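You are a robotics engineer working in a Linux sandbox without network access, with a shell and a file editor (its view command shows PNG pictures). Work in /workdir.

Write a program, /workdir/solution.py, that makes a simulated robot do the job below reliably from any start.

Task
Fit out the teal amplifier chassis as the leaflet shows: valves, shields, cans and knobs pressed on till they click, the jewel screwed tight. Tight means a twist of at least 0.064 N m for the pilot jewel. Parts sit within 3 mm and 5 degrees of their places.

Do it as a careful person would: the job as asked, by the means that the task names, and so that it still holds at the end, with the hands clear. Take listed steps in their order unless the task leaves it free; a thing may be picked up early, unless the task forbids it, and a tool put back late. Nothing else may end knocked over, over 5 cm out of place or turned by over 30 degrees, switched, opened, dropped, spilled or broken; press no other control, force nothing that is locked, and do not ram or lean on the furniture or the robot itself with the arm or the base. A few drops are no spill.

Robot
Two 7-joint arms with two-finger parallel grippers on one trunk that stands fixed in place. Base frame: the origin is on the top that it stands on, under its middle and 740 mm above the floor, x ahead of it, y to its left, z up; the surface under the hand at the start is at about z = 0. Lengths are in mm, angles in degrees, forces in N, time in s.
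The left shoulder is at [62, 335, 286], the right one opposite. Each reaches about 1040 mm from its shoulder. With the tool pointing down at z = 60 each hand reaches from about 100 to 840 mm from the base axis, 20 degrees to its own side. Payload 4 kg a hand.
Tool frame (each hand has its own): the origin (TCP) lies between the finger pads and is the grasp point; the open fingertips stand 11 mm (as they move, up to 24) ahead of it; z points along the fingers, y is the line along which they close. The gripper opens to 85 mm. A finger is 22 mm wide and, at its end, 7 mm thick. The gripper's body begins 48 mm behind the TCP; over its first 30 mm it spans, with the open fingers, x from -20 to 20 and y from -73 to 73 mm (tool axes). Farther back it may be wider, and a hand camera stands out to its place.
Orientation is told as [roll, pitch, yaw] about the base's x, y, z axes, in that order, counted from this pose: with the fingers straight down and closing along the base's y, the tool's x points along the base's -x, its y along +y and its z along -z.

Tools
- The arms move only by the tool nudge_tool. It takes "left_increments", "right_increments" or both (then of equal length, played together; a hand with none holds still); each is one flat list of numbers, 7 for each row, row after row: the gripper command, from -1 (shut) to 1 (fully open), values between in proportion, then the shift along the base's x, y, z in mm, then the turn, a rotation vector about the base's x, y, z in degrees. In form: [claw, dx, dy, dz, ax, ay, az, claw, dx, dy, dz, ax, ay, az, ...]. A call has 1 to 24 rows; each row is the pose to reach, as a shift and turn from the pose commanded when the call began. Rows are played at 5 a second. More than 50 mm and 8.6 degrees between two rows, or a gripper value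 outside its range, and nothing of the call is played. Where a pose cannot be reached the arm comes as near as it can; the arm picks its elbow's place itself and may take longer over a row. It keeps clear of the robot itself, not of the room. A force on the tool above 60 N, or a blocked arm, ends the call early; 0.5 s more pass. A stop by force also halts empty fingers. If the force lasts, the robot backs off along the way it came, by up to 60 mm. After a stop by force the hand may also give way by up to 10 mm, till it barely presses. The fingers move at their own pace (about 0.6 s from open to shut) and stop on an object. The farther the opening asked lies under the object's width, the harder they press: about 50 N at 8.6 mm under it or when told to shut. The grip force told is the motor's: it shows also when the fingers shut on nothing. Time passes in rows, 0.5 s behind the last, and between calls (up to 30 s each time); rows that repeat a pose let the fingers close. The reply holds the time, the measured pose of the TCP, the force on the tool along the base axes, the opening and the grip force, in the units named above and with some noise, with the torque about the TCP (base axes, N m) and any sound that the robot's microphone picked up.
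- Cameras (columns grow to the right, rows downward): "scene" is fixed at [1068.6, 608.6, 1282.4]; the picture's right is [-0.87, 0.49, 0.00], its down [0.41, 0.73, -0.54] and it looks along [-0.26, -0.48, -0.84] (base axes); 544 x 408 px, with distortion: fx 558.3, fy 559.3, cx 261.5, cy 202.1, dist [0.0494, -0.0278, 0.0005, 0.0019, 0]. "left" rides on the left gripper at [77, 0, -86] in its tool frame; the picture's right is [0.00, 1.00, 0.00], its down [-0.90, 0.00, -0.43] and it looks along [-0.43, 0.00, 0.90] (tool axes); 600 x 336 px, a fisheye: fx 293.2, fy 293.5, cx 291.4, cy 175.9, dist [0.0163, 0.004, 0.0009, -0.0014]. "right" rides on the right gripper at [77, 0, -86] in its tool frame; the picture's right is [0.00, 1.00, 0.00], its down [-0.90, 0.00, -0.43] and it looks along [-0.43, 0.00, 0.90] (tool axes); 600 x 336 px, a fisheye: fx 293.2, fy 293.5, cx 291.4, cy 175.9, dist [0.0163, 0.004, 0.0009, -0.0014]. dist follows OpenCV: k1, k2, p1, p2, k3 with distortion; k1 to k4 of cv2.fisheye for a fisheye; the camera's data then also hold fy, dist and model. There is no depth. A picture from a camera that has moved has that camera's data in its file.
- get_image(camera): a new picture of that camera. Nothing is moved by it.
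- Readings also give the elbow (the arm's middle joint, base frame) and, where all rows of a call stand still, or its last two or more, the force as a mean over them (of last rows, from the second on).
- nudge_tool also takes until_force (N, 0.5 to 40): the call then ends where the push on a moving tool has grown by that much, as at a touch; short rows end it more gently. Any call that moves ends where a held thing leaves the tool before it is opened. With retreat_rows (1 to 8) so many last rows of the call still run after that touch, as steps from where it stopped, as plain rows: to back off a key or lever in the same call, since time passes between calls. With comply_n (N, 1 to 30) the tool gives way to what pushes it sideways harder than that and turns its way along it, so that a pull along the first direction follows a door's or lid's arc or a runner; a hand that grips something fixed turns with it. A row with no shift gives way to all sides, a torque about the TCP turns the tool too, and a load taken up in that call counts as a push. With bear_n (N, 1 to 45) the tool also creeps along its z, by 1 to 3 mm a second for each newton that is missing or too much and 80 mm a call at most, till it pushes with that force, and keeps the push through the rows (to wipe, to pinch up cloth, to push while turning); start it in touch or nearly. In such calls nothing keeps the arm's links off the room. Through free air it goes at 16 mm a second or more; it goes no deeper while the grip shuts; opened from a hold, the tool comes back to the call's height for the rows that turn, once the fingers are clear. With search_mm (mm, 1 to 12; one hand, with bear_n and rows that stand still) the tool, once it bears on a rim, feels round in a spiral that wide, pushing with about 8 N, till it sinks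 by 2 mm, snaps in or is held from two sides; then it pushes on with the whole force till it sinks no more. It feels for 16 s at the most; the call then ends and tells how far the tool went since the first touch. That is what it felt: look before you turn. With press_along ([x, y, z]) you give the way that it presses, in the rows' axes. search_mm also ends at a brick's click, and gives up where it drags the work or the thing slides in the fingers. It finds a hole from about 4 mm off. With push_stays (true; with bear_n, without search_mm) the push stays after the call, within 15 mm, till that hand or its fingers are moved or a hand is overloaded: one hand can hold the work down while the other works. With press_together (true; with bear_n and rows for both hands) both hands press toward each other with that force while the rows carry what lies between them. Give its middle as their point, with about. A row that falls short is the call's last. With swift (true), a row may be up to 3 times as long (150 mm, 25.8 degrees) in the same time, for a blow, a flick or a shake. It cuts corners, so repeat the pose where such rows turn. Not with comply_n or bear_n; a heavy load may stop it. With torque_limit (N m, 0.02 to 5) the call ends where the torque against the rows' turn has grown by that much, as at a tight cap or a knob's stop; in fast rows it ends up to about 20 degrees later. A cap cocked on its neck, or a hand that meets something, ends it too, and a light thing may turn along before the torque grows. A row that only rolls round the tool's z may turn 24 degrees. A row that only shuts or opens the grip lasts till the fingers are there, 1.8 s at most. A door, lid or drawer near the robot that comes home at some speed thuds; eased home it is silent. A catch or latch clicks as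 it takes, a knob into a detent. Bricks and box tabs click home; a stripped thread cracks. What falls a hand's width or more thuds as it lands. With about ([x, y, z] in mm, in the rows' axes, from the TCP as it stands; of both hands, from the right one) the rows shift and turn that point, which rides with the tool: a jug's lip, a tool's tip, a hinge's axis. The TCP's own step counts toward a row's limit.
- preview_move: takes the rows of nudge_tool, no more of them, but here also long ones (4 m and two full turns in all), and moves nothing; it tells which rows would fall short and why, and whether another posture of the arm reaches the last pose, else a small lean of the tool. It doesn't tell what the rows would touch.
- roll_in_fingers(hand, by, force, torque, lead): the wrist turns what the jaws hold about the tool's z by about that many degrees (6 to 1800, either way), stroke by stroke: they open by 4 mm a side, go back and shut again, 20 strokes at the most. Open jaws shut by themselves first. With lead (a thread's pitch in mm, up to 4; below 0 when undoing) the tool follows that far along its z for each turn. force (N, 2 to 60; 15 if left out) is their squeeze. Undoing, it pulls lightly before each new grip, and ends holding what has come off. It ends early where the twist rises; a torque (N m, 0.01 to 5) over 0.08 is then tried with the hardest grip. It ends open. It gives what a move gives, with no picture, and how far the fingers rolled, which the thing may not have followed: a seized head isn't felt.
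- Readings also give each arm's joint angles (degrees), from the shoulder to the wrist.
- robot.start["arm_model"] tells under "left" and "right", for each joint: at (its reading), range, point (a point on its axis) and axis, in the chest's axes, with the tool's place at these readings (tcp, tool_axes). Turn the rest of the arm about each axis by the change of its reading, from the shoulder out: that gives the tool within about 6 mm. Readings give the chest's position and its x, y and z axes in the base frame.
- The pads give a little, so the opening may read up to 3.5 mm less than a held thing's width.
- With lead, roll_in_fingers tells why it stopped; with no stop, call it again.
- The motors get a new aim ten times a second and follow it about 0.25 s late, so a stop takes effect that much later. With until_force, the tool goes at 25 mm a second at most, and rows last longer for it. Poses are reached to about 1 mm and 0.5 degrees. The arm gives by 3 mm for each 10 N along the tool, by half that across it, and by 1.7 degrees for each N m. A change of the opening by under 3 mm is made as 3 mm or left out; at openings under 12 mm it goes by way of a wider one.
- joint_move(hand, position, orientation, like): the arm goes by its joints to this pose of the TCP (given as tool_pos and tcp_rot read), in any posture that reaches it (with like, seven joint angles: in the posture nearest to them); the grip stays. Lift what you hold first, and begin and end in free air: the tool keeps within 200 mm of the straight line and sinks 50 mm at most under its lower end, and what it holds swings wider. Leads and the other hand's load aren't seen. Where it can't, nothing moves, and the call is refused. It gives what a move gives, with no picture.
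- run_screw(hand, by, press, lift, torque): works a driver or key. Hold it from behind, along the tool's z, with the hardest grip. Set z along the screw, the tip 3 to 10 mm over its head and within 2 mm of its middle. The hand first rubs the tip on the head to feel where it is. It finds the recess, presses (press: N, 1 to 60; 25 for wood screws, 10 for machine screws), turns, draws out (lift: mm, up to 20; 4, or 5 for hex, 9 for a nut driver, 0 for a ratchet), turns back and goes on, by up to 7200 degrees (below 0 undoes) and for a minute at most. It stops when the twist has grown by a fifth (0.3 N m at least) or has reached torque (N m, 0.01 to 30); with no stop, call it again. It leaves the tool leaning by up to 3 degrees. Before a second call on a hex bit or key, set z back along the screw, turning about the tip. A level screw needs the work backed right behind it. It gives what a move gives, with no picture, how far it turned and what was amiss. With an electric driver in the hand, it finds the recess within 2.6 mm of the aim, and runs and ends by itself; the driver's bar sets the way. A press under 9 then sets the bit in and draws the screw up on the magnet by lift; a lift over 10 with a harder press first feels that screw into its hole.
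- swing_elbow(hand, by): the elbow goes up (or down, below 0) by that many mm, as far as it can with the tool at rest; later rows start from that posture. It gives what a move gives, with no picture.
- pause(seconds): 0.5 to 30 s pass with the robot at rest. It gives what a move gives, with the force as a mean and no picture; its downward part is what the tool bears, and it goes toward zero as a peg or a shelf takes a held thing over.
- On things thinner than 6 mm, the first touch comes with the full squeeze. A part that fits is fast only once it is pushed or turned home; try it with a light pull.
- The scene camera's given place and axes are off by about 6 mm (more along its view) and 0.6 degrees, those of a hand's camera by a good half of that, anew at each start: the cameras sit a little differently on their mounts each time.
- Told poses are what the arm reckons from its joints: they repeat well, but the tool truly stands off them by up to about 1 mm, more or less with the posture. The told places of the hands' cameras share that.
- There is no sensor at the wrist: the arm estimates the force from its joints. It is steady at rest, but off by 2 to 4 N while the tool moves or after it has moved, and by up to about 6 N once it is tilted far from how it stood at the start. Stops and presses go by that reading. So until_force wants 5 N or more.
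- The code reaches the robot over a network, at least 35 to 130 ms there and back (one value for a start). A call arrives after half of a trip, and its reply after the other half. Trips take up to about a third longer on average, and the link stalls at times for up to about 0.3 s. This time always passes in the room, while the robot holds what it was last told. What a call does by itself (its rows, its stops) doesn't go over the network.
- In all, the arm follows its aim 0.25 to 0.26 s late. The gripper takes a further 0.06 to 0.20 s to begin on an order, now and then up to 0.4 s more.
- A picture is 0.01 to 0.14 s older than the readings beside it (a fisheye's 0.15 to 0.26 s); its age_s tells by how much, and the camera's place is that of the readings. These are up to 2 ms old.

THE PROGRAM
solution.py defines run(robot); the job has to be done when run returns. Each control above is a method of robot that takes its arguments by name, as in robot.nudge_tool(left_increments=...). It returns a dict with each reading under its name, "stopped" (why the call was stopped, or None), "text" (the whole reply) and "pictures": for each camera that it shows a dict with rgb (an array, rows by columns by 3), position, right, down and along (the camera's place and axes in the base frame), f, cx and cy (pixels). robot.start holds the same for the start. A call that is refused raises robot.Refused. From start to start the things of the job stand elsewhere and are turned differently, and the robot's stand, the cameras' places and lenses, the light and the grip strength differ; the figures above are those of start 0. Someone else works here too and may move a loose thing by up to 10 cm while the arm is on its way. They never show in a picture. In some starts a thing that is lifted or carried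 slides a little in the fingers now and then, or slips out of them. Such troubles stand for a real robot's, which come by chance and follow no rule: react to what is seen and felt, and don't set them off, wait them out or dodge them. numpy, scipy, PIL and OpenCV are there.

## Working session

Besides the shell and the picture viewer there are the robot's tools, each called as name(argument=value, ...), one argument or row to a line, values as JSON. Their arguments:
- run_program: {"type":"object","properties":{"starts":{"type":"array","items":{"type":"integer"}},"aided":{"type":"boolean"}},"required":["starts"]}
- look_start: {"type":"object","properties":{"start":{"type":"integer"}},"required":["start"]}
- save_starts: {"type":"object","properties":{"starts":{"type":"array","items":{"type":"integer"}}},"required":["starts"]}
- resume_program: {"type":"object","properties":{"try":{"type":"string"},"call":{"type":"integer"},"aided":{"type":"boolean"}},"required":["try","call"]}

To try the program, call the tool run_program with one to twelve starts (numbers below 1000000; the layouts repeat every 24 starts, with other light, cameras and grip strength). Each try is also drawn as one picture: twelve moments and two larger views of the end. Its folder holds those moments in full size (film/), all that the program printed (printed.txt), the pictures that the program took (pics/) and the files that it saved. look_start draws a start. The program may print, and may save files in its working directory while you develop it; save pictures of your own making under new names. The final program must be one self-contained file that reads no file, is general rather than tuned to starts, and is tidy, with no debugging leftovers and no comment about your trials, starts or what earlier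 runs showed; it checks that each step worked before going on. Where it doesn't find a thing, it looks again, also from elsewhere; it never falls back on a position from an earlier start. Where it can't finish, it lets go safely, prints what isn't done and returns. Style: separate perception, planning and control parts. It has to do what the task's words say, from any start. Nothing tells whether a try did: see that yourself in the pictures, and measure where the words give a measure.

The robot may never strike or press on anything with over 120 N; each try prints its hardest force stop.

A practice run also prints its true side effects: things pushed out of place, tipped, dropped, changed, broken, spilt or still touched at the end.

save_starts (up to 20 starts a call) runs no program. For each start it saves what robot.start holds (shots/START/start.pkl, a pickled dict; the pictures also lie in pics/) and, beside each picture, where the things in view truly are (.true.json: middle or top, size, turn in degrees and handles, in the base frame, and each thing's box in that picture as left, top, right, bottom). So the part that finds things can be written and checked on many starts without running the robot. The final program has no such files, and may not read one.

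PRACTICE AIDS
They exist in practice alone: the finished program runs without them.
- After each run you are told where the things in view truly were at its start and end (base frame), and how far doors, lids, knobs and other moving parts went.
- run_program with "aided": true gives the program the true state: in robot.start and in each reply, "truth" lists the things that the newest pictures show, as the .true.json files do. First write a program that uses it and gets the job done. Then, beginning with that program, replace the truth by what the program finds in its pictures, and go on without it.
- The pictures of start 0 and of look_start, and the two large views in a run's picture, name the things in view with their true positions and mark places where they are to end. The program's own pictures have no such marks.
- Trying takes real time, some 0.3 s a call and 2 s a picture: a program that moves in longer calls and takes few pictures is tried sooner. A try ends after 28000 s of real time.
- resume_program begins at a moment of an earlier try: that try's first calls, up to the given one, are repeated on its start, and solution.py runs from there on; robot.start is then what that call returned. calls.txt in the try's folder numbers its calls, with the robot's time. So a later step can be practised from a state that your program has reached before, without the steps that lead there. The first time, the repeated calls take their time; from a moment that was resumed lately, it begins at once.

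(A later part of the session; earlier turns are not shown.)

```bash
cd /workdir && cat src/a_models.py src/c_kinematics.py src/e_control.py
```

```text
"""Fit out the valve amplifier chassis as its leaflet shows.

The file has five parts: models of the things, perception, planning, control and the job itself.
The table of the segmentation network's weights closes it. Lengths are in mm, angles in degrees,
forces in N. Poses are 4 x 4 matrices in the base frame.
"""
import base64
import lzma
from dataclasses import dataclass, field

import cv2
import numpy as np
from scipy.optimize import least_squares
from scipy.spatial.transform import Rotation

# ======================================================================================
# Models
# ======================================================================================

UP = np.array([0.0, 0.0, 1.0])
TOOL_DOWN = np.diag([-1.0, 1.0, -1.0])


def unit(v):
    v = np.asarray(v, float)
    return v / np.maximum(np.linalg.norm(v, axis=-1, keepdims=True), 1e-9)


def dot(a, b):
    return np.sum(a * b, axis=-1)


def angle_between(a, b):
    return np.degrees(np.arccos(np.clip(dot(unit(a), unit(b)), -1, 1)))


def wrap(angle):
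    return (angle + 180) % 360 - 180


def turn(axis, angle):
    """Rotation matrices about an axis; the angle may be an array."""
    vectors = np.asarray(angle, float)[..., None] * unit(axis)
    return Rotation.from_rotvec(vectors.reshape(-1, 3), degrees=True).as_matrix().reshape(vectors.shape + (3,))


def turn_vector(rotation):
    return Rotation.from_matrix(rotation).as_rotvec(degrees=True)


def pose_of(position, rotation):
    position, rotation = np.asarray(position, float), np.asarray(rotation, float)
    pose = np.zeros(np.broadcast_shapes(position.shape[:-1], rotation.shape[:-2]) + (4, 4))
    pose[..., :3, :3], pose[..., :3, 3], pose[..., 3, 3] = rotation, position, 1
    return pose


def shifted(pose, offset):
    return pose_of(pose[..., :3, 3] + offset, pose[..., :3, :3])


def apply(pose, points):
    return np.asarray(points, float) @ np.swapaxes(pose[..., :3, :3], -1, -2) + pose[..., None, :3, 3]


def frame_along(axis):
    """A rotation whose z is the axis and whose y is level."""
    level = np.cross(UP, axis)
    y = unit(level) if np.linalg.norm(level) > 1e-6 else np.array([0.0, 1.0, 0.0])
    return np.stack([np.cross(y, axis), y, axis], axis=-1)


@dataclass(frozen=True)
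class Kind:
    """A solid of revolution: convex pieces, each a list of (height over the foot, radius)."""
    name: str
    pieces: tuple
    plug: float = 0.0
    hold: tuple = (0.0, 0.0)
    width: float = 0.0

    @property
    def length(self):
        return self.pieces[-1][-1][0]

    @property
    def radius(self):
        return max(r for piece in self.pieces for _, r in piece)


RECTIFIER = Kind("rectifier valve", (((0, 9), (11, 9)), ((11, 16.3), (31, 16.3)),
                                     ((31, 15.6), (67, 15.6), (73, 12.5), (77.5, 7), (79, 2))), 11, (11, 68), 32)
POWER_VALVE = Kind("power valve", (((0, 9), (11, 9)), ((11, 18.5), (31, 18.5)),
                                   ((31, 18), (78, 18), (85, 14.5), (91, 8), (93, 2))), 11, (11, 80), 37)
SMALL_VALVE = Kind("small valve", (((0, 5.5), (7, 5.5)), ((7, 9.8), (45, 9.8), (50, 7.5), (53, 3), (55, 0.8))),
                   7, (7, 46), 20)
SHIELD = Kind("valve shield", (((0, 13.4), (62, 13.4)),), 0, (0, 62), 27)
CAN = Kind("capacitor can", (((0, 9), (11, 9)), ((11, 15.7), (59, 15.7))), 11, (11, 59), 31.5)
KNOB = Kind("control knob", (((0, 13.3), (3, 13.3)), ((3, 11.6), (20, 10.8))), 0, (3, 20), 24)
JEWEL = Kind("pilot jewel", (((0, 11), (13, 11)), ((13, 9.6), (17, 9.2), (20.5, 5.5), (22, 1))), 0, (0, 15), 23)
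BIG_SOCKET = Kind("big socket", (((0, 16.6), (12, 16.6)),))
SMALL_SOCKET = Kind("small socket", (((0, 11.3), (8, 11.3)),))
SHAFT = Kind("shaft", (((0, 6.5), (2.5, 6.5)), ((2.5, 3), (15, 3))))
STUD = Kind("stud", (((0, 10.3), (2.5, 10.3)), ((2.5, 4.5), (11, 4.5))))
RING = Kind("holder ring", (((0, 17), (12, 17)),))
PART_KINDS = (RECTIFIER, POWER_VALVE, SMALL_VALVE, SHIELD, CAN, KNOB, JEWEL)
KINDS = PART_KINDS + (BIG_SOCKET, SMALL_SOCKET, SHAFT, STUD, RING)


@dataclass(eq=False)
class Body:
    """A thing of some kind in its place; the axis runs from its foot to its top."""
    kind: Kind
    centre: np.ndarray
    axis: np.ndarray = field(default_factory=UP.copy)

    def at(self, height):
        return self.centre + (np.asarray(height, float)[..., None] - self.kind.length / 2) * self.axis

    @property
    def tilt(self):
        return float(angle_between(self.axis, UP))

    def moved(self, pose):
        return Body(self.kind, apply(pose, [self.centre])[0], pose[:3, :3] @ self.axis)


def standing(kind, foot):
    return Body(kind, np.asarray(foot, float) + UP * kind.length / 2)


BOARD_TOP = 12.0
DECK_TOP = 57.0
# Boxes of the chassis in its own frame, as (middle, half size): the deck and two transformers.
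CHASSIS_BOXES = (((0, 0, 34.5), (185, 100, 22.5)), ((-138, 70, 84.5), (34, 23, 27.5)), ((150, 70, 82), (27, 22, 25)))


@dataclass(frozen=True)
class Place:
    """A place on the deck: the part that goes there, the mount that takes it, and the seated foot's height."""
    kind: Kind
    mount: Kind
    xy: tuple
    seat: float


SMALL_XY = ((0, 2), (62, 2), (124, 2))
LEAFLET_STEPS = (
    (Place(RECTIFIER, BIG_SOCKET, (-56, 66), 58),) + tuple(Place(POWER_VALVE, BIG_SOCKET, (x, 66), 58) for x in (12, 80)),
    tuple(Place(SMALL_VALVE, SMALL_SOCKET, xy, 58) for xy in SMALL_XY),
    tuple(Place(SHIELD, SMALL_SOCKET, xy, 57) for xy in SMALL_XY),
    tuple(Place(CAN, BIG_SOCKET, (x, -4), 58) for x in (-140, -72)),
    (Place(JEWEL, STUD, (-140, -66), 59.5),) + tuple(Place(KNOB, SHAFT, (x, -62), 60) for x in (-50, 12, 74, 136)),
)
MOUNTS = {place.xy: place.mount for step in LEAFLET_STEPS for place in step}

FULL_OPENING = 85.0
PAD_LENGTH = 37.5
PAD_HALF_WIDTH = 11.0
CAMERA_IN_TOOL = pose_of([77, 0, -86], np.array([[0, 1, 0], [-0.9029, 0, -0.4298], [-0.4298, 0, 0.9029]]).T)


def tip_ahead(opening):
    """How far the fingertips stand ahead of the TCP; the fingers swing on 57 mm links."""
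    return 24.3 - 57 + np.sqrt(57 ** 2 - (opening / 2 - 5.4) ** 2)


# ======================================================================================
# Planning
# ======================================================================================

SHOULDERS = {"left": np.array([61.0, 333.0, 286.0]), "right": np.array([61.0, -333.0, 286.0])}
UPPER_ARM, FOREARM, WRIST_TO_TCP = 421.0, 314.3, 309.5
LONGEST_REACH = 728.0


class Posture:
    """The elbow-up posture of an arm for one tool pose or many."""

    def __init__(self, side, poses):
        z = poses[..., :3, 2]
        self.wrist = poses[..., :3, 3] - WRIST_TO_TCP * z
        span = self.wrist - SHOULDERS[side]
        self.reach = np.linalg.norm(span, axis=-1)
        along = np.minimum((UPPER_ARM ** 2 - FOREARM ** 2 + self.reach ** 2) / (2 * self.reach), UPPER_ARM)
        level = unit(np.cross(UP, span))
        self.elbow = (SHOULDERS[side] + along[..., None] * unit(span)
                      + np.sqrt(UPPER_ARM ** 2 - along ** 2)[..., None] * np.cross(unit(span), level))
        forearm = unit(self.wrist - self.elbow)
        hinge = unit(np.cross(forearm, z))
        back = -poses[..., :3, 1]
        self.bend = angle_between(forearm, z)
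        self.swing = np.degrees(np.arctan2(dot(np.cross(level, hinge), forearm), dot(level, hinge)))
        self.twist = np.degrees(np.arctan2(dot(np.cross(hinge, back), z), dot(hinge, back)))

    @property
    def ease(self):
        """Distance from the nearest limit, in degrees or thirds of a centimetre; below 0 is out of reach."""
        return np.min([(LONGEST_REACH - self.reach) / 3, (self.reach - 300) / 3, 113 - self.bend, self.bend - 18,
                       125 - abs(self.swing), 168 - abs(self.twist)], axis=0)


def hand_spheres(opening):
    """Spheres (x, y, z, radius) in the tool frame that fill the fingers, and those that fill the rest."""
    tip, half = tip_ahead(opening), opening / 2
    finger = [(x, half + y, tip - 0.5, 0.5) for x in (-10.5, 0, 10.5) for y in (0.5, 6.5)]
    finger += [(x, half + 3.5, tip - back, 3.5) for x in (-7.5, 0, 7.5) for back in (4, 11, 18, 26, 34)]
    finger += [(x, half + 9.5, tip - back, 3.5) for x in (-6, 6) for back in (11, 20, 30)]
    finger += [(x, half + y, tip - 45, 7) for x in (-10, 10) for y in (7,)] + [(x, half + 19, tip - 48, 7) for x in (-6, 6)]
    knuckle, rocker = np.array([half + 19, tip - 48]), np.array([50 + opening / 7.5, -66 - opening / 4])
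    finger += [(0, *(knuckle + share * (rocker - knuckle)), 8) for share in (0.25, 0.5, 0.75, 1)]
    finger += [(x, (half + 7) * (1 - share) + 13 * share, (tip - 45) * (1 - share) - 80 * share, 7)
               for x in (-12, 12) for share in (0.25, 0.5)]
    fingers = np.array(finger + [(x, -y, z, r) for x, y, z, r in finger])
    rest = [(0, y, -69, 21) for y in (-20, 0, 20)] + [(0, y, -92, 21) for y in (-26, 26)]
    rest += [(0, 0, -z, 40) for z in (128, 160, 195)] + [(0, 0, -z, 47) for z in (235, 275, 310)]
    rest += [(x, y, -z, 13) for x in (-46,) for y in (-9, 9) for z in (95, 116)] + [(52, 0, -118, 13)]
    rest += [(x, y, -z, 14) for y in (-6, 6) for x, z in ((73, 102), (84, 96), (80, 114), (91, 108))]
    rest += [(66, y, -157, 19) for y in (-30, 0, 30)]
    return fingers, np.array(rest, float)


class Obstacles:
    """Boxes and cylinders above the table, with the distance of spheres from them."""

    def __init__(self, boxes=(), bodies=()):
        self.solids = [(pose, np.asarray(half, float)) for pose, half in boxes]
        for body in bodies:
            for piece in body.kind.pieces:
                low, high = piece[0][0], piece[-1][0]
                self.solids.append((pose_of(body.at((low + high) / 2), frame_along(body.axis)),
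                                    np.array([max(r for _, r in piece), (high - low) / 2])))

    def gap(self, poses, spheres, enough=15.0):
        """The least distance from any solid of the spheres that ride with each pose, up to `enough`."""
        points = apply(poses, spheres[:, :3]).reshape(-1, 3).astype(np.float32)
        radii = np.resize(spheres[:, 3], len(points)).astype(np.float32)
        gaps = np.full(len(points), enough, np.float32)
        columns = np.ascontiguousarray(points.T)
        for pose, half in self.solids:
            bound = abs(pose[:3, :3]) @ (half if len(half) == 3 else half[[0, 0, 1]]) + enough
            near = np.flatnonzero(abs(columns[0] - np.float32(pose[0, 3])) - radii < bound[0])
            for k in (1, 2):
                near = near[abs(columns[k, near] - pose[k, 3]) - radii[near] < bound[k]]
            local = abs((points[near] - pose[:3, 3]) @ pose[:3, :3])
            if len(half) == 2:
                local = np.stack([np.hypot(local[:, 0], local[:, 1]), local[:, 2]], axis=1)
            out = local - half
            distance = np.linalg.norm(np.maximum(out, 0), axis=1) + np.minimum(out.max(axis=1), 0)
            gaps[near] = np.minimum(gaps[near], distance - radii[near])
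        return gaps.reshape(poses.shape[:-2] + (len(spheres),)).min(axis=-1)


def split_turn(rotation):
    """A tool's orientation as a lean from straight down (a rotation vector) after a turn about the vertical."""
    z = rotation[:, 2]
    lean = unit(np.cross(-UP, z)) * angle_between(-UP, z)
    level = Rotation.from_rotvec(-lean, degrees=True).as_matrix() @ rotation @ TOOL_DOWN
    return lean, np.degrees(np.arctan2(level[1, 0], level[0, 0]))


def glide(start, goal, extra_turns=0, step=40.0, step_angle=7.5):
    """Poses from start (left out) to goal, in a straight line, with so many whole extra turns about the vertical."""
    (lean_a, yaw_a), (lean_b, yaw_b) = split_turn(start[:3, :3]), split_turn(goal[:3, :3])
    yaw = wrap(yaw_b - yaw_a) + 360 * extra_turns
    shift = goal[:3, 3] - start[:3, 3]
    count = int(np.ceil(max(np.linalg.norm(shift) / step, (abs(yaw) + np.linalg.norm(lean_b - lean_a)) / step_angle, 1)))
    share = np.arange(1, count + 1) / count
    leans = Rotation.from_rotvec(lean_a + share[:, None] * (lean_b - lean_a), degrees=True).as_matrix()
    return pose_of(start[:3, 3] + share[:, None] * shift, leans @ turn(UP, yaw_a + share * yaw) @ TOOL_DOWN)


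def glide_within_twist(side, start, goal, twist, **steps):
    """The glide to goal that ends with the last joint, now at `twist`, inside its range."""
    path = glide(start, goal, step_angle=4)
    twists = Posture(side, np.concatenate([start[None], path])).twist
    end = twist + wrap(twists[0] - twist) + wrap(np.diff(twists)).sum()
    return glide(start, goal, int(np.round(end / 360)), **steps)


def camera_aimed(target, direction, distance, yaw):
    """The tool pose whose camera sees the target from a direction, at the middle of the picture's free part."""
    rotation = turn(UP, yaw) @ TOOL_DOWN
    sight = rotation @ CAMERA_IN_TOOL[:3, :3] @ unit([0, -0.12, 1])
    lean = unit(np.cross(sight, -direction)) * angle_between(sight, -direction)[..., None]
    rotation = Rotation.from_rotvec(lean, degrees=True).as_matrix() @ rotation
    return pose_of(target + np.asarray(distance)[..., None] * direction - rotation @ CAMERA_IN_TOOL[:3, 3], rotation)


# ======================================================================================
# Control
# ======================================================================================

class Arm:
    """One arm with its gripper. It keeps the commanded pose, from which the robot counts every row."""

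    def __init__(self, robot, side):
        self.robot, self.side = robot, side
        self.reply = robot.start
        self.aim = self.pose
        self.opening = FULL_OPENING

    def reading(self, name):
        return self.reply[f"{self.side}_{name}"]

    @property
    def pose(self):
        rotation = Rotation.from_euler("xyz", self.reading("tcp_rot"), degrees=True).as_matrix() @ TOOL_DOWN
        return pose_of(self.reading("tool_pos"), rotation)

    @property
    def twist(self):
        """The last joint's angle, counted about the tool's z."""
        model = self.robot.start["arm_model"][self.side]
        sense = np.sign(np.dot(model["axis"][6], model["tool_axes"][2]))
        return sense * self.reading("joint angles")[6]

    def heard(self, sound):
        return any(line.startswith("heard") and sound in line for line in self.reply["text"].splitlines())

    def play(self, poses, **options):
        """Play poses as rows. False if the robot stopped before their end."""
        for first in range(0, len(poses), 24):
            chunk = np.asarray(poses[first:first + 24])
            rows = np.column_stack([np.full(len(chunk), 2 * self.opening / FULL_OPENING - 1),
                                    chunk[:, :3, 3] - self.aim[:3, 3],
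                                    turn_vector(chunk[:, :3, :3] @ self.aim[:3, :3].T)])
            self.reply = self.robot.nudge_tool(**{f"{self.side}_increments": rows.ravel().tolist()}, **options)
            if self.reply["stopped"] or "bear_n" in options:
                self.aim = self.pose
                return not self.reply["stopped"]
            self.aim = chunk[-1]
        return True

    def miss(self, goal):
        """How far the tool is from a pose: (mm, degrees)."""
        pose = self.pose
        return (np.linalg.norm(pose[:3, 3] - goal[:3, 3]), np.linalg.norm(turn_vector(pose[:3, :3] @ goal[:3, :3].T)))

    def set_opening(self, opening):
        self.opening = float(np.clip(opening, 0, FULL_OPENING))
        self.play([self.aim] * 2)
```

```bash
cd /workdir && cat dev/collect.py dev/cam.py tmp/vp.py build.py
```

```text
import pickle,time
def run(robot):
    rng=np.random.default_rng(int(abs(robot.start['pictures']['left']['rgb'][::7,::7].astype(int).sum())))
    arms={s:Arm(robot,s) for s in SHOULDERS}
    truth=robot.start['truth'];ch=truth[0]
    cpose=pose_of([ch['centre'][0],ch['centre'][1],0],turn(UP,ch['yaw']))
    boxes=[(cpose@pose_of(m,np.eye(3)),h) for m,h in CHASSIS_BOXES]+[(pose_of([600,0,0],np.eye(3)),(600,800,12))]
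    boxes+=[(pose_of(t['centre'],np.eye(3)),(50,50,50 if t['tilt']<20 and t['size'][2]>30 else 25)) for t in truth[1:]]
    rear=min(560,max(440,np.mean([t['centre'][0] for t in truth[1:]])-130))
    boxes+=[(pose_of([rear-230,0,0],np.eye(3)),(170,320,310)),(pose_of([rear-200,-400,0],np.eye(3)),(170,150,160))]
    obs=Obstacles(boxes);sp=np.vstack(hand_spheres(85.))
    def travel(a,goal):
        for z in (0,190,240,300,380):
            s=shifted(a.aim,UP*max(0,z-a.aim[2,3]));g=shifted(goal,UP*max(0,z-goal[2,3]))
            path=np.concatenate([glide(a.aim,s),glide_within_twist(a.side,s,g,a.twist),glide(g,goal)])
            if obs.gap(path,sp).min()>10 and Posture(a.side,path).reach.max()<733: break
        else: return False
        ok=a.play(list(path)+[goal])
        m=a.miss(goal);P=Posture(a.side,goal)
        el=np.array(a.reading('elbow'));u=unit(P.wrist-SHOULDERS[a.side])
        sw=angle_between(np.cross(u,el-SHOULDERS[a.side]),np.cross(u,P.elbow-SHOULDERS[a.side]))
        log.append((a.side,ok,np.round(m,1),int(sw),int(P.reach),[int(v) for v in (P.swing,P.bend,P.twist)],[int(v) for v in a.reading('joint angles')],a.reply['time'],a.reply['stopped']))
        if m[0]>3 or m[1]>2: a.aim=a.pose
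        return True
    log=[];shots=[]
    park={s:pose_of([400,np.sign(SHOULDERS[s][1])*420,330],turn(UP,np.sign(SHOULDERS[s][1])*70)@TOOL_DOWN) for s in arms}
    arms['right'].play(glide_within_twist('right',arms['right'].aim,park['right'],arms['right'].twist))
    for side,a in arms.items():
        sg=np.sign(SHOULDERS[side][1])
        a.play(glide(a.aim,pose_of([max(a.aim[0,3],rear+40),a.aim[1,3],max(a.aim[2,3],330)],a.aim[:3,:3])))
        mine=[np.array(t['centre']) for t in truth[1:] if t['centre'][1]*sg>0]
        targets=[apply(cpose,[[x,0,60]])[0] for x in (-110,-70,0,0,70,110)]+[mine[i%len(mine)] for i in rng.permutation(16)[:14]]
        views=[]
        for k,t in enumerate(targets):
            n=200;az=rng.uniform(0,2*np.pi,n);ti=np.radians(rng.uniform(0,48,n))
            d=np.stack([np.sin(ti)*np.cos(az),np.sin(ti)*np.sin(az),np.cos(ti)],-1)
            T=camera_aimed(t+rng.normal(0,15,(n,3))*[1,1,0],d,rng.uniform(170,215,n)+rng.choice([0,0,30,70,120]),rng.uniform(-180,180,n))
            good=np.flatnonzero((Posture(side,T).ease>3)&(obs.gap(T,sp)>14)&(angle_between(T[:,:3,2],-UP)<50))
            if len(good): views.append(T[good[0]])
        while views:
            cost=[np.linalg.norm(v[:3,3]-a.aim[:3,3])/40+abs(Posture(side,v).twist-a.twist)/7.5 for v in views]
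            v=views.pop(int(np.argmin(cost)));a.opening=float(rng.choice([85,85,85,60,45,35]))
            if not travel(a,v): continue
            r=robot.get_image(camera=side)
            shots.append(dict(r['pictures'][side],side=side,tool=a.pose,width=a.reading('width'),truth=r['truth'],time=a.reply['time']))
        a.opening=85.
        if side=='left':
            a.play(glide(a.aim,shifted(a.aim,UP*max(0,200-a.aim[2,3]))));travel(a,pose_of([rear+30,420,300],park[side][:3,:3]))
    pickle.dump(shots,open('shots.pkl','wb'));open('log.txt','w').write('\n'.join(map(str,log)))
    print(len(shots))
import numpy as np, cv2
class Cam:
    def __init__(s,p):
        s.rgb=p['rgb'];s.pos=np.array(p['position'],float)
        R=np.array([p['right'],p['down'],p['along']],float).T
        u,_,v=np.linalg.svd(R);s.R=u@v
        s.f=np.array([p['f'],p['fy']]);s.c=np.array([p['cx'],p['cy']]);s.d=np.array(p['dist'],float);s.fish=p['model']=='fisheye'
    def proj(s,P):
        q=(np.asarray(P,float)-s.pos)@s.R
        if s.fish:
            r=np.hypot(q[...,0],q[...,1])+1e-9;t=np.arctan2(r,q[...,2]);t2=t*t;k=s.d
            td=t*(1+t2*(k[0]+t2*(k[1]+t2*(k[2]+t2*k[3]))))
            return q[...,:2]*(td/r)[...,None]*s.f+s.c
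        x=q[...,0]/q[...,2];y=q[...,1]/q[...,2];r2=x*x+y*y;k1,k2,p1,p2,k3=s.d
        g=1+r2*(k1+r2*(k2+r2*k3))
        return np.stack([x*g+2*p1*x*y+p2*(r2+2*x*x),y*g+p1*(r2+2*y*y)+2*p2*x*y],-1)*s.f+s.c
    def ray(s,uv):
        m=(np.asarray(uv,float)-s.c)/s.f
        if s.fish:
            td=np.linalg.norm(m,axis=-1)+1e-9;t=td.copy();k=s.d
            for _ in range(6):
                t2=t*t;t=td/(1+t2*(k[0]+t2*(k[1]+t2*(k[2]+t2*k[3]))))
            q=np.concatenate([m*(np.sin(t)/td)[...,None],np.cos(t)[...,None]],-1)
        else:
            q=cv2.undistortPoints(m.reshape(-1,1,2),np.eye(3),s.d).reshape(m.shape)
            q=np.concatenate([q,np.ones(q.shape[:-1]+(1,))],-1);q/=np.linalg.norm(q,axis=-1,keepdims=True)
        return q@s.R.T
    def plane(s,uv,z):
        d=s.ray(uv);return s.pos+d*((z-s.pos[2])/d[...,2])[...,None]
import sys,pickle,cv2,numpy as np,argparse
a=argparse.ArgumentParser();a.add_argument('p',nargs='+');a.add_argument('-o',default='tmp/a.png');a.add_argument('-s',type=float,default=2);a.add_argument('-c',type=int,default=2);a.add_argument('--crop',type=int,nargs=4);a.add_argument('-g',type=float,default=1)
a=a.parse_args();ims=[]
for p in a.p:
    im=pickle.load(open(p,'rb'))['rgb'][...,::-1] if p.endswith('pkl') else cv2.imread(p)
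    if a.crop: im=im[a.crop[1]:a.crop[3],a.crop[0]:a.crop[2]]
    im=(255*(im/255.)**a.g).astype(np.uint8)
    im=cv2.resize(im,None,fx=a.s,fy=a.s,interpolation=cv2.INTER_CUBIC if a.s>1 else cv2.INTER_AREA)
    cv2.putText(im,p.split('/')[-1][:-4],(3,14),0,0.5,(0,255,255),1);ims.append(im)
h=max(i.shape[0] for i in ims);w=max(i.shape[1] for i in ims)
M=np.zeros(((len(ims)+a.c-1)//a.c*h,a.c*w,3),np.uint8)
for k,i in enumerate(ims): M[k//a.c*h:k//a.c*h+i.shape[0],k%a.c*w:k%a.c*w+i.shape[1]]=i
cv2.imwrite(a.o,M)
"""build.py [extra files...]: concatenates src/*.py (and dev extras) into solution.py; -o other target"""
import sys,glob
args=sys.argv[1:];out='/workdir/solution.py'
if '-o' in args: i=args.index('-o');out=args[i+1];del args[i:i+2]
open(out,'w').write(''.join(open(f).read() for f in sorted(glob.glob('/workdir/src/*.py')))+''.join('\n'+open(f).read() for f in args))
```

run_program(
  starts=[2,3,4,5,6,7,8,9,10,11,12],
  aided=true,
)

```text
start 2: the program ran to its end; ended at 164 s after 88 calls; force stops 0; side effects: none; picture: runs/011_start2/film.png
truly, at the start (base frame, mm): valve amplifier chassis middle [687.0, 79.0, 62.0], turned 178.0 degrees; small valve middle [542.0, 397.0, 22.0], turned 145.0 degrees; small valve middle [675.0, 452.0, 10.0], turned -96.0 degrees; small valve middle [604.0, 260.0, 22.0], turned 40.0 degrees; valve shield middle [795.0, 428.0, 25.0], turned 83.0 degrees; valve shield middle [546.0, 496.0, 13.0], turned 145.0 degrees; valve shield middle [500.0, -288.0, 13.0], turned -147.0 degrees; power valve middle [755.0, -368.0, 18.0], turned -91.0 degrees; power valve middle [553.0, 263.0, 30.0], turned -29.0 degrees; rectifier valve middle [474.0, -108.0, 16.0], turned -37.0 degrees; capacitor can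 middle [807.0, -254.0, 28.0], turned 139.0 degrees; capacitor can middle [643.0, -235.0, 28.0], turned 109.0 degrees; control knob middle [543.0, -345.0, 12.0], turned -172.0 degrees; control knob middle [798.0, -133.0, 22.0], turned 47.0 degrees; control knob middle [670.0, 299.0, 22.0], turned 74.0 degrees; control knob middle [676.0, 350.0, 22.0], turned -77.0 degrees
truly, at the end (base frame, mm): valve amplifier chassis middle [687.0, 79.0, 62.0], turned 178.0 degrees; small valve middle [542.0, 397.0, 22.0], turned 145.0 degrees; small valve middle [675.0, 452.0, 10.0], turned -96.0 degrees; small valve middle [604.0, 260.0, 22.0], turned 40.0 degrees; valve shield middle [795.0, 428.0, 25.0], turned 83.0 degrees; valve shield middle [546.0, 496.0, 13.0], turned 145.0 degrees; valve shield middle [500.0, -288.0, 13.0], turned -147.0 degrees; power valve middle [755.0, -368.0, 18.0], turned -91.0 degrees; power valve middle [553.0, 263.0, 30.0], turned -29.0 degrees; rectifier valve middle [474.0, -108.0, 16.0], turned -37.0 degrees; capacitor can middle [807.0, -254.0, 28.0], turned 139.0 degrees; capacitor can middle [643.0, -235.0, 28.0], turned 109.0 degrees; control knob middle [543.0, -345.0, 12.0], turned -172.0 degrees; control knob middle [798.0, -133.0, 22.0], turned 47.0 degrees; control knob middle [670.0, 299.0, 22.0], turned 74.0 degrees; control knob middle [676.0, 350.0, 22.0], turned -77.0 degrees
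40

start 3: the program ran to its end; ended at 144 s after 87 calls; force stops 0; side effects: none; picture: runs/011_start3/film.png
truly, at the start (base frame, mm): valve amplifier chassis middle [630.0, -49.0, 62.0], turned -161.0 degrees; small valve middle [683.0, 243.0, 22.0], turned -168.0 degrees; small valve middle [653.0, 271.0, 22.0], turned -19.0 degrees; small valve middle [561.0, 336.0, 22.0], turned -59.0 degrees; valve shield middle [549.0, 444.0, 13.0], turned -103.0 degrees; valve shield middle [654.0, 332.0, 25.0], turned 1.0 degrees; valve shield middle [736.0, -398.0, 19.0], turned 24.0 degrees; power valve middle [683.0, -419.0, 21.0], turned -157.0 degrees; power valve middle [677.0, 407.0, 26.0], turned 64.0 degrees; rectifier valve middle [440.0, -257.0, 16.0], turned -148.0 degrees; capacitor can middle [675.0, -248.0, 28.0], turned 65.0 degrees; capacitor can middle [543.0, -404.0, 16.0], turned -91.0 degrees; control knob middle [562.0, -246.0, 22.0], turned 108.0 degrees; control knob middle [467.0, -390.0, 10.0], turned 140.0 degrees; control knob middle [745.0, 215.0, 22.0], turned 71.0 degrees; control knob middle [741.0, 388.0, 22.0], turned 26.0 degrees
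truly, at the end (base frame, mm): valve amplifier chassis middle [630.0, -49.0, 62.0], turned -161.0 degrees; small valve middle [683.0, 243.0, 22.0], turned -168.0 degrees; small valve middle [653.0, 271.0, 22.0], turned -19.0 degrees; small valve middle [561.0, 336.0, 22.0], turned -59.0 degrees; valve shield middle [549.0, 444.0, 13.0], turned -103.0 degrees; valve shield middle [654.0, 332.0, 25.0], turned 1.0 degrees; valve shield middle [736.0, -398.0, 19.0], turned 24.0 degrees; power valve middle [683.0, -419.0, 21.0], turned -157.0 degrees; power valve middle [677.0, 407.0, 26.0], turned 64.0 degrees; rectifier valve middle [440.0, -257.0, 16.0], turned -148.0 degrees; capacitor can middle [675.0, -248.0, 28.0], turned 65.0 degrees; capacitor can middle [543.0, -404.0, 16.0], turned -91.0 degrees; control knob middle [562.0, -246.0, 22.0], turned 108.0 degrees; control knob middle [467.0, -390.0, 10.0], turned 140.0 degrees; control knob middle [745.0, 215.0, 22.0], turned 71.0 degrees; control knob middle [741.0, 388.0, 22.0], turned 26.0 degrees
40

start 4: the program ran to its end; ended at 150 s after 86 calls; force stops 0; side effects: none; picture: runs/011_start4/film.png
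truly, at the start (base frame, mm): valve amplifier chassis middle [596.0, 1.0, 62.0], turned -65.0 degrees; small valve middle [719.0, 359.0, 22.0], turned 56.0 degrees; small valve middle [734.0, 257.0, 22.0], turned 180.0 degrees; small valve middle [489.0, 413.0, 14.0], turned 102.0 degrees; valve shield middle [537.0, 321.0, 25.0], turned 115.0 degrees; valve shield middle [641.0, 292.0, 25.0], turned 177.0 degrees; valve shield middle [673.0, -400.0, 13.0], turned 51.0 degrees; power valve middle [462.0, -393.0, 18.0], turned 1.0 degrees; power valve middle [525.0, 270.0, 60.0], turned -90.0 degrees; rectifier valve middle [684.0, -305.0, 28.0], turned -140.0 degrees; capacitor can middle [560.0, -281.0, 28.0], turned -57.0 degrees; capacitor can middle [737.0, -402.0, 16.0], turned 127.0 degrees; control knob middle [814.0, -309.0, 15.0], turned 85.0 degrees; control knob middle [766.0, -256.0, 22.0], turned -47.0 degrees; control knob middle [651.0, 405.0, 10.0], turned -167.0 degrees; control knob middle [581.0, 440.0, 12.0], turned 175.0 degrees
truly, at the end (base frame, mm): valve amplifier chassis middle [596.0, 1.0, 62.0], turned -65.0 degrees; small valve middle [719.0, 359.0, 22.0], turned 56.0 degrees; small valve middle [734.0, 257.0, 22.0], turned 180.0 degrees; small valve middle [489.0, 413.0, 14.0], turned 102.0 degrees; valve shield middle [537.0, 321.0, 25.0], turned 115.0 degrees; valve shield middle [641.0, 292.0, 25.0], turned 177.0 degrees; valve shield middle [673.0, -400.0, 13.0], turned 51.0 degrees; power valve middle [462.0, -393.0, 18.0], turned 1.0 degrees; power valve middle [525.0, 270.0, 60.0], turned -90.0 degrees; rectifier valve middle [684.0, -305.0, 28.0], turned -140.0 degrees; capacitor can middle [560.0, -281.0, 28.0],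 turned -57.0 degrees; capacitor can middle [737.0, -402.0, 16.0], turned 127.0 degrees; control knob middle [814.0, -309.0, 15.0], turned 85.0 degrees; control knob middle [766.0, -256.0, 22.0], turned -47.0 degrees; control knob middle [651.0, 405.0, 10.0], turned -167.0 degrees; control knob middle [581.0, 440.0, 12.0], turned 175.0 degrees
40

start 5: the program ran to its end; ended at 152 s after 87 calls; force stops 0; side effects: none; picture: runs/011_start5/film.png
truly, at the start (base frame, mm): valve amplifier chassis middle [602.0, -9.0, 62.0], turned -88.0 degrees; small valve middle [713.0, 413.0, 10.0], turned -98.0 degrees; small valve middle [642.0, 407.0, 10.0], turned 101.0 degrees; small valve middle [519.0, 381.0, 22.0], turned -120.0 degrees; valve shield middle [526.0, 218.0, 25.0], turned -111.0 degrees; valve shield middle [721.0, 253.0, 25.0], turned -116.0 degrees; valve shield middle [446.0, -377.0, 13.0], turned 72.0 degrees; power valve middle [367.0, -232.0, 18.0], turned 145.0 degrees; power valve middle [525.0, 270.0, 60.0], turned -90.0 degrees; rectifier valve middle [540.0, -390.0, 23.0], turned -120.0 degrees; capacitor can middle [568.0, -309.0, 28.0], turned 135.0 degrees; capacitor can middle [736.0, -304.0, 28.0], turned 141.0 degrees; control knob middle [715.0, -398.0, 10.0], turned 7.0 degrees; control knob middle [819.0, -335.0, 10.0], turned 174.0 degrees; control knob middle [565.0, 339.0, 22.0], turned -43.0 degrees; control knob middle [749.0, 319.0, 22.0], turned -126.0 degrees
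truly, at the end (base frame, mm): valve amplifier chassis middle [602.0, -9.0, 62.0], turned -88.0 degrees; small valve middle [713.0, 413.0, 10.0], turned -98.0 degrees; small valve middle [642.0, 407.0, 10.0], turned 101.0 degrees; small valve middle [519.0, 381.0, 22.0], turned -120.0 degrees; valve shield middle [526.0, 218.0, 25.0], turned -111.0 degrees; valve shield middle [721.0, 253.0, 25.0], turned -116.0 degrees; valve shield middle [446.0, -377.0, 13.0], turned 72.0 degrees; power valve middle [367.0, -232.0, 18.0], turned 145.0 degrees; power valve middle [525.0, 270.0, 60.0], turned -90.0 degrees; rectifier valve middle [540.0, -390.0, 23.0], turned -120.0 degrees; capacitor can middle [568.0, -309.0, 28.0], turned 135.0 degrees; capacitor can middle [736.0, -304.0, 28.0], turned 141.0 degrees; control knob middle [715.0, -398.0, 10.0], turned 7.0 degrees; control knob middle [819.0, -335.0, 10.0], turned 174.0 degrees; control knob middle [565.0, 339.0, 22.0], turned -43.0 degrees; control knob middle [749.0, 319.0, 22.0], turned -126.0 degrees
39

start 6: the program ran to its end; ended at 141 s after 86 calls; force stops 0; side effects: none; picture: runs/011_start6/film.png
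truly, at the start (base frame, mm): valve amplifier chassis middle [615.0, 10.0, 62.0], turned 90.0 degrees; small valve middle [587.0, 385.0, 22.0], turned 173.0 degrees; small valve middle [673.0, 405.0, 10.0], turned 92.0 degrees; small valve middle [580.0, 237.0, 22.0], turned 75.0 degrees; valve shield middle [547.0, 406.0, 13.0], turned 88.0 degrees; valve shield middle [582.0, 297.0, 25.0], turned 105.0 degrees; valve shield middle [792.0, -199.0, 25.0], turned -104.0 degrees; power valve middle [779.0, -399.0, 18.0], turned 112.0 degrees; power valve middle [525.0, 270.0, 60.0], turned -90.0 degrees; rectifier valve middle [437.0, -273.0, 16.0], turned -120.0 degrees; capacitor can middle [618.0, -407.0, 16.0], turned -94.0 degrees; capacitor can middle [670.0, -401.0, 20.0], turned -141.0 degrees; control knob middle [744.0, -216.0, 22.0], turned -78.0 degrees; control knob middle [750.0, -271.0, 22.0], turned 22.0 degrees; control knob middle [672.0, 292.0, 22.0], turned -50.0 degrees; control knob middle [740.0, 280.0, 22.0], turned -75.0 degrees
truly, at the end (base frame, mm): valve amplifier chassis middle [615.0, 10.0, 62.0], turned 90.0 degrees; small valve middle [587.0, 385.0, 22.0], turned 173.0 degrees; small valve middle [673.0, 405.0, 10.0], turned 92.0 degrees; small valve middle [580.0, 237.0, 22.0], turned 75.0 degrees; valve shield middle [547.0, 406.0, 13.0], turned 88.0 degrees; valve shield middle [582.0, 297.0, 25.0], turned 105.0 degrees; valve shield middle [792.0, -199.0, 25.0], turned -104.0 degrees; power valve middle [779.0, -399.0, 18.0], turned 112.0 degrees; power valve middle [525.0, 270.0, 60.0], turned -90.0 degrees; rectifier valve middle [437.0, -273.0, 16.0], turned -120.0 degrees; capacitor can middle [618.0, -407.0, 16.0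], turned -94.0 degrees; capacitor can middle [670.0, -401.0, 20.0], turned -141.0 degrees; control knob middle [744.0, -216.0, 22.0], turned -78.0 degrees; control knob middle [750.0, -271.0, 22.0], turned 22.0 degrees; control knob middle [672.0, 292.0, 22.0], turned -50.0 degrees; control knob middle [740.0, 280.0, 22.0], turned -75.0 degrees
39

start 7: the program ran to its end; ended at 154 s after 88 calls; force stops 0; side effects: none; picture: runs/011_start7/film.png
truly, at the start (base frame, mm): valve amplifier chassis middle [615.0, 60.0, 62.0], turned 90.0 degrees; small valve middle [487.0, 459.0, 15.0], turned -43.0 degrees; small valve middle [704.0, 337.0, 22.0], turned -7.0 degrees; small valve middle [660.0, 368.0, 22.0], turned 125.0 degrees; valve shield middle [574.0, 468.0, 19.0], turned 133.0 degrees; valve shield middle [712.0, 471.0, 15.0], turned -118.0 degrees; valve shield middle [807.0, -347.0, 13.0], turned -64.0 degrees; power valve middle [602.0, -344.0, 25.0], turned -59.0 degrees; power valve middle [525.0, 320.0, 60.0], turned -90.0 degrees; rectifier valve middle [825.0, -183.0, 21.0], turned -42.0 degrees; capacitor can middle [443.0, -130.0, 16.0], turned -177.0 degrees; capacitor can middle [727.0, -334.0, 24.0], turned -99.0 degrees; control knob middle [553.0, -359.0, 10.0], turned -90.0 degrees; control knob middle [682.0, -156.0, 22.0], turned 161.0 degrees; control knob middle [734.0, 299.0, 22.0], turned -89.0 degrees; control knob middle [750.0, 395.0, 22.0], turned -90.0 degrees
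truly, at the end (base frame, mm): valve amplifier chassis middle [615.0, 60.0, 62.0], turned 90.0 degrees; small valve middle [487.0, 459.0, 15.0], turned -43.0 degrees; small valve middle [704.0, 337.0, 22.0], turned -7.0 degrees; small valve middle [660.0, 368.0, 22.0], turned 125.0 degrees; valve shield middle [574.0, 468.0, 19.0], turned 133.0 degrees; valve shield middle [712.0, 471.0, 15.0], turned -118.0 degrees; valve shield middle [807.0, -347.0, 13.0], turned -64.0 degrees; power valve middle [602.0, -344.0, 25.0], turned -59.0 degrees; power valve middle [525.0, 320.0, 60.0], turned -90.0 degrees; rectifier valve middle [825.0, -183.0, 21.0], turned -42.0 degrees; capacitor can middle [443.0, -130.0, 16.0], turned -177.0 degrees; capacitor can middle [727.0, -334.0, 24.0], turned -99.0 degrees; control knob middle [553.0, -359.0, 10.0], turned -90.0 degrees; control knob middle [682.0, -156.0, 22.0], turned 161.0 degrees; control knob middle [734.0, 299.0, 22.0], turned -89.0 degrees; control knob middle [750.0, 395.0, 22.0], turned -90.0 degrees
40

start 8: the program ran to its end; ended at 163 s after 88 calls; force stops 0; side effects: none; picture: runs/011_start8/film.png
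truly, at the start (base frame, mm): valve amplifier chassis middle [615.0, 10.0, 62.0], turned 90.0 degrees; small valve middle [723.0, 413.0, 10.0], turned -45.0 degrees; small valve middle [628.0, 228.0, 22.0], turned 89.0 degrees; small valve middle [601.0, 431.0, 10.0], turned 66.0 degrees; valve shield middle [676.0, 312.0, 25.0], turned 91.0 degrees; valve shield middle [567.0, 343.0, 25.0], turned 165.0 degrees; valve shield middle [674.0, -211.0, 25.0], turned -104.0 degrees; power valve middle [666.0, -263.0, 30.0], turned -136.0 degrees; power valve middle [525.0, 270.0, 60.0], turned -90.0 degrees; rectifier valve middle [516.0, -460.0, 16.0], turned 113.0 degrees; capacitor can middle [648.0, -447.0, 19.0], turned -170.0 degrees; capacitor can middle [551.0, -208.0, 28.0], turned 19.0 degrees; control knob middle [819.0, -183.0, 10.0], turned -97.0 degrees; control knob middle [547.0, -382.0, 16.0], turned -173.0 degrees; control knob middle [724.0, 362.0, 22.0], turned 130.0 degrees; control knob middle [621.0, 290.0, 22.0], turned -60.0 degrees
truly, at the end (base frame, mm): valve amplifier chassis middle [615.0, 10.0, 62.0], turned 90.0 degrees; small valve middle [723.0, 413.0, 10.0], turned -45.0 degrees; small valve middle [601.0, 431.0, 10.0], turned 66.0 degrees; valve shield middle [676.0, 312.0, 25.0], turned 91.0 degrees; valve shield middle [567.0, 343.0, 25.0], turned 165.0 degrees; valve shield middle [674.0, -211.0, 25.0], turned -104.0 degrees; power valve middle [666.0, -263.0, 30.0], turned -136.0 degrees; power valve middle [525.0, 270.0, 60.0], turned -90.0 degrees; rectifier valve middle [516.0, -460.0, 16.0], turned 113.0 degrees; capacitor can middle [648.0, -447.0, 19.0], turned -170.0 degrees; capacitor can middle [551.0, -208.0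, 28.0], turned 19.0 degrees; control knob middle [819.0, -183.0, 10.0], turned -97.0 degrees; control knob middle [547.0, -382.0, 16.0], turned -173.0 degrees; control knob middle [724.0, 362.0, 22.0], turned 130.0 degrees; control knob middle [621.0, 290.0, 22.0], turned -60.0 degrees; pilot jewel middle [782.0, -229.0, 23.0], turned -62.0 degrees
40

start 9: the program ran to its end; ended at 146 s after 87 calls; force stops 0; side effects: none; picture: runs/011_start9/film.png
truly, at the start (base frame, mm): valve amplifier chassis middle [696.0, 21.0, 62.0], turned 1.0 degrees; small valve middle [656.0, 284.0, 22.0], turned 42.0 degrees; small valve middle [623.0, 461.0, 10.0], turned 69.0 degrees; small valve middle [760.0, 355.0, 22.0], turned 99.0 degrees; valve shield middle [674.0, 335.0, 25.0], turned -131.0 degrees; valve shield middle [677.0, 467.0, 18.0], turned 155.0 degrees; valve shield middle [658.0, -243.0, 25.0], turned -95.0 degrees; power valve middle [682.0, -146.0, 30.0], turned -172.0 degrees; power valve middle [547.0, 455.0, 26.0], turned 43.0 degrees; rectifier valve middle [649.0, -349.0, 21.0], turned -31.0 degrees; capacitor can middle [749.0, -359.0, 16.0], turned -72.0 degrees; capacitor can middle [624.0, -176.0, 28.0], turned -41.0 degrees; control knob middle [504.0, -207.0, 12.0], turned -94.0 degrees; control knob middle [843.0, -155.0, 22.0], turned 134.0 degrees; control knob middle [758.0, 413.0, 22.0], turned -148.0 degrees; control knob middle [612.0, 305.0, 22.0], turned 170.0 degrees
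truly, at the end (base frame, mm): valve amplifier chassis middle [696.0, 21.0, 62.0], turned 1.0 degrees; small valve middle [656.0, 284.0, 22.0], turned 42.0 degrees; small valve middle [623.0, 461.0, 10.0], turned 69.0 degrees; small valve middle [760.0, 355.0, 22.0], turned 99.0 degrees; valve shield middle [674.0, 335.0, 25.0], turned -131.0 degrees; valve shield middle [677.0, 467.0, 18.0], turned 155.0 degrees; valve shield middle [658.0, -243.0, 25.0], turned -95.0 degrees; power valve middle [682.0, -146.0, 30.0], turned -172.0 degrees; power valve middle [547.0, 455.0, 26.0], turned 43.0 degrees; rectifier valve middle [649.0, -349.0, 21.0], turned -31.0 degrees; capacitor can middle [749.0, -359.0, 16.0], turned -72.0 degrees; capacitor can middle [624.0, -176.0, 28.0], turned -41.0 degrees; control knob middle [504.0, -207.0, 12.0], turned -94.0 degrees; control knob middle [843.0, -155.0, 22.0], turned 134.0 degrees; control knob middle [758.0, 413.0, 22.0], turned -148.0 degrees; control knob middle [612.0, 305.0, 22.0], turned 170.0 degrees
40

start 10: the program ran to its end; ended at 154 s after 88 calls; force stops 0; side effects: none; picture: runs/011_start10/film.png
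truly, at the start (base frame, mm): valve amplifier chassis middle [594.0, 17.0, 62.0], turned -1.0 degrees; small valve middle [654.0, 348.0, 22.0], turned -73.0 degrees; small valve middle [626.0, 286.0, 22.0], turned 151.0 degrees; small valve middle [602.0, 359.0, 22.0], turned -135.0 degrees; valve shield middle [678.0, 278.0, 25.0], turned -1.0 degrees; valve shield middle [529.0, 282.0, 25.0], turned -106.0 degrees; valve shield middle [760.0, -331.0, 13.0], turned 65.0 degrees; power valve middle [395.0, -137.0, 18.0], turned -165.0 degrees; power valve middle [475.0, 320.0, 60.0], turned -90.0 degrees; rectifier valve middle [444.0, -366.0, 16.0], turned -31.0 degrees; capacitor can middle [581.0, -352.0, 16.0], turned 12.0 degrees; capacitor can middle [646.0, -336.0, 23.0], turned -103.0 degrees; control knob middle [766.0, -220.0, 10.0], turned 1.0 degrees; control knob middle [417.0, -288.0, 15.0], turned -26.0 degrees; control knob middle [537.0, 464.0, 10.0], turned -3.0 degrees; control knob middle [615.0, 455.0, 12.0], turned 31.0 degrees
truly, at the end (base frame, mm): valve amplifier chassis middle [594.0, 17.0, 62.0], turned -1.0 degrees; small valve middle [654.0, 348.0, 22.0], turned -73.0 degrees; small valve middle [626.0, 286.0, 22.0], turned 151.0 degrees; small valve middle [602.0, 359.0, 22.0], turned -135.0 degrees; valve shield middle [678.0, 278.0, 25.0], turned -1.0 degrees; valve shield middle [529.0, 282.0, 25.0], turned -106.0 degrees; valve shield middle [760.0, -331.0, 13.0], turned 65.0 degrees; power valve middle [395.0, -137.0, 18.0], turned -165.0 degrees; power valve middle [475.0, 320.0, 60.0], turned -90.0 degrees; rectifier valve middle [444.0, -366.0, 16.0], turned -31.0 degrees; capacitor can middle [581.0, -352.0, 16.0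], turned 12.0 degrees; capacitor can middle [646.0, -336.0, 23.0], turned -103.0 degrees; control knob middle [766.0, -220.0, 10.0], turned 1.0 degrees; control knob middle [417.0, -288.0, 15.0], turned -26.0 degrees; control knob middle [537.0, 464.0, 10.0], turned -3.0 degrees; control knob middle [615.0, 455.0, 12.0], turned 31.0 degrees
40

start 11: the program ran to its end; ended at 154 s after 83 calls; force stops 0; side effects: none; picture: runs/011_start11/film.png
truly, at the start (base frame, mm): valve amplifier chassis middle [615.0, 10.0, 62.0], turned 90.0 degrees; small valve middle [519.0, 419.0, 10.0], turned 21.0 degrees; small valve middle [714.0, 218.0, 22.0], turned -94.0 degrees; small valve middle [697.0, 379.0, 22.0], turned 46.0 degrees; valve shield middle [521.0, 372.0, 25.0], turned -77.0 degrees; valve shield middle [642.0, 340.0, 25.0], turned 173.0 degrees; valve shield middle [765.0, -261.0, 25.0], turned -158.0 degrees; power valve middle [525.0, -325.0, 60.0], turned -90.0 degrees; power valve middle [619.0, 419.0, 26.0], turned 20.0 degrees; rectifier valve middle [814.0, -361.0, 24.0], turned -101.0 degrees; capacitor can middle [757.0, -398.0, 16.0], turned 118.0 degrees; capacitor can middle [687.0, -399.0, 16.0], turned 59.0 degrees; control knob middle [467.0, -300.0, 10.0], turned -25.0 degrees; control knob middle [514.0, -421.0, 10.0], turned -56.0 degrees; control knob middle [746.0, 338.0, 22.0], turned -106.0 degrees; control knob middle [746.0, 386.0, 22.0], turned -137.0 degrees
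truly, at the end (base frame, mm): valve amplifier chassis middle [615.0, 10.0, 62.0], turned 90.0 degrees; small valve middle [519.0, 419.0, 10.0], turned 21.0 degrees; small valve middle [714.0, 218.0, 22.0], turned -94.0 degrees; small valve middle [697.0, 379.0, 22.0], turned 46.0 degrees; valve shield middle [521.0, 372.0, 25.0], turned -77.0 degrees; valve shield middle [642.0, 340.0, 25.0], turned 173.0 degrees; valve shield middle [765.0, -261.0, 25.0], turned -158.0 degrees; power valve middle [525.0, -325.0, 60.0], turned -90.0 degrees; power valve middle [619.0, 419.0, 26.0], turned 20.0 degrees; rectifier valve middle [814.0, -361.0, 24.0], turned -101.0 degrees; capacitor can middle [757.0, -398.0, 16.0], turned 118.0 degrees; capacitor can middle [687.0, -399.0, 16.0], turned 59.0 degrees; control knob middle [467.0, -300.0, 10.0], turned -25.0 degrees; control knob middle [514.0, -421.0, 10.0], turned -56.0 degrees; control knob middle [746.0, 338.0, 22.0], turned -106.0 degrees; control knob middle [746.0, 386.0, 22.0], turned -137.0 degrees
38

start 12: the program ran to its end; ended at 162 s after 89 calls; force stops 0; side effects: none; picture: runs/011_start12/film.png
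truly, at the start (base frame, mm): valve amplifier chassis middle [565.0, -40.0, 62.0], turned 90.0 degrees; small valve middle [438.0, 306.0, 22.0], turned 119.0 degrees; small valve middle [703.0, 160.0, 22.0], turned 12.0 degrees; small valve middle [528.0, 368.0, 10.0], turned 127.0 degrees; valve shield middle [637.0, 369.0, 13.0], turned 158.0 degrees; valve shield middle [600.0, 285.0, 25.0], turned 146.0 degrees; valve shield middle [760.0, -444.0, 13.0], turned -152.0 degrees; power valve middle [632.0, -337.0, 30.0], turned 54.0 degrees; power valve middle [475.0, 220.0, 60.0], turned -90.0 degrees; rectifier valve middle [402.0, -292.0, 16.0], turned 31.0 degrees; capacitor can middle [491.0, -434.0, 23.0], turned -56.0 degrees; capacitor can middle [555.0, -415.0, 28.0], turned 78.0 degrees; control knob middle [720.0, -257.0, 22.0], turned -173.0 degrees; control knob middle [609.0, -465.0, 12.0], turned 178.0 degrees; control knob middle [523.0, 301.0, 22.0], turned -174.0 degrees; control knob middle [630.0, 224.0, 22.0], turned -87.0 degrees
truly, at the end (base frame, mm): valve amplifier chassis middle [565.0, -40.0, 62.0], turned 90.0 degrees; small valve middle [438.0, 306.0, 22.0], turned 119.0 degrees; small valve middle [703.0, 160.0, 22.0], turned 12.0 degrees; small valve middle [528.0, 368.0, 10.0], turned 127.0 degrees; valve shield middle [637.0, 369.0, 13.0], turned 158.0 degrees; valve shield middle [600.0, 285.0, 25.0], turned 146.0 degrees; valve shield middle [760.0, -444.0, 13.0], turned -152.0 degrees; power valve middle [632.0, -337.0, 30.0], turned 54.0 degrees; power valve middle [475.0, 220.0, 60.0], turned -90.0 degrees; rectifier valve middle [402.0, -292.0, 16.0], turned 31.0 degrees; capacitor can middle [491.0, -434.0, 23.0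], turned -56.0 degrees; capacitor can middle [555.0, -415.0, 28.0], turned 78.0 degrees; control knob middle [720.0, -257.0, 22.0], turned -173.0 degrees; control knob middle [609.0, -465.0, 12.0], turned 178.0 degrees; control knob middle [523.0, 301.0, 22.0], turned -174.0 degrees; control knob middle [630.0, 224.0, 22.0], turned -87.0 degrees
40
```

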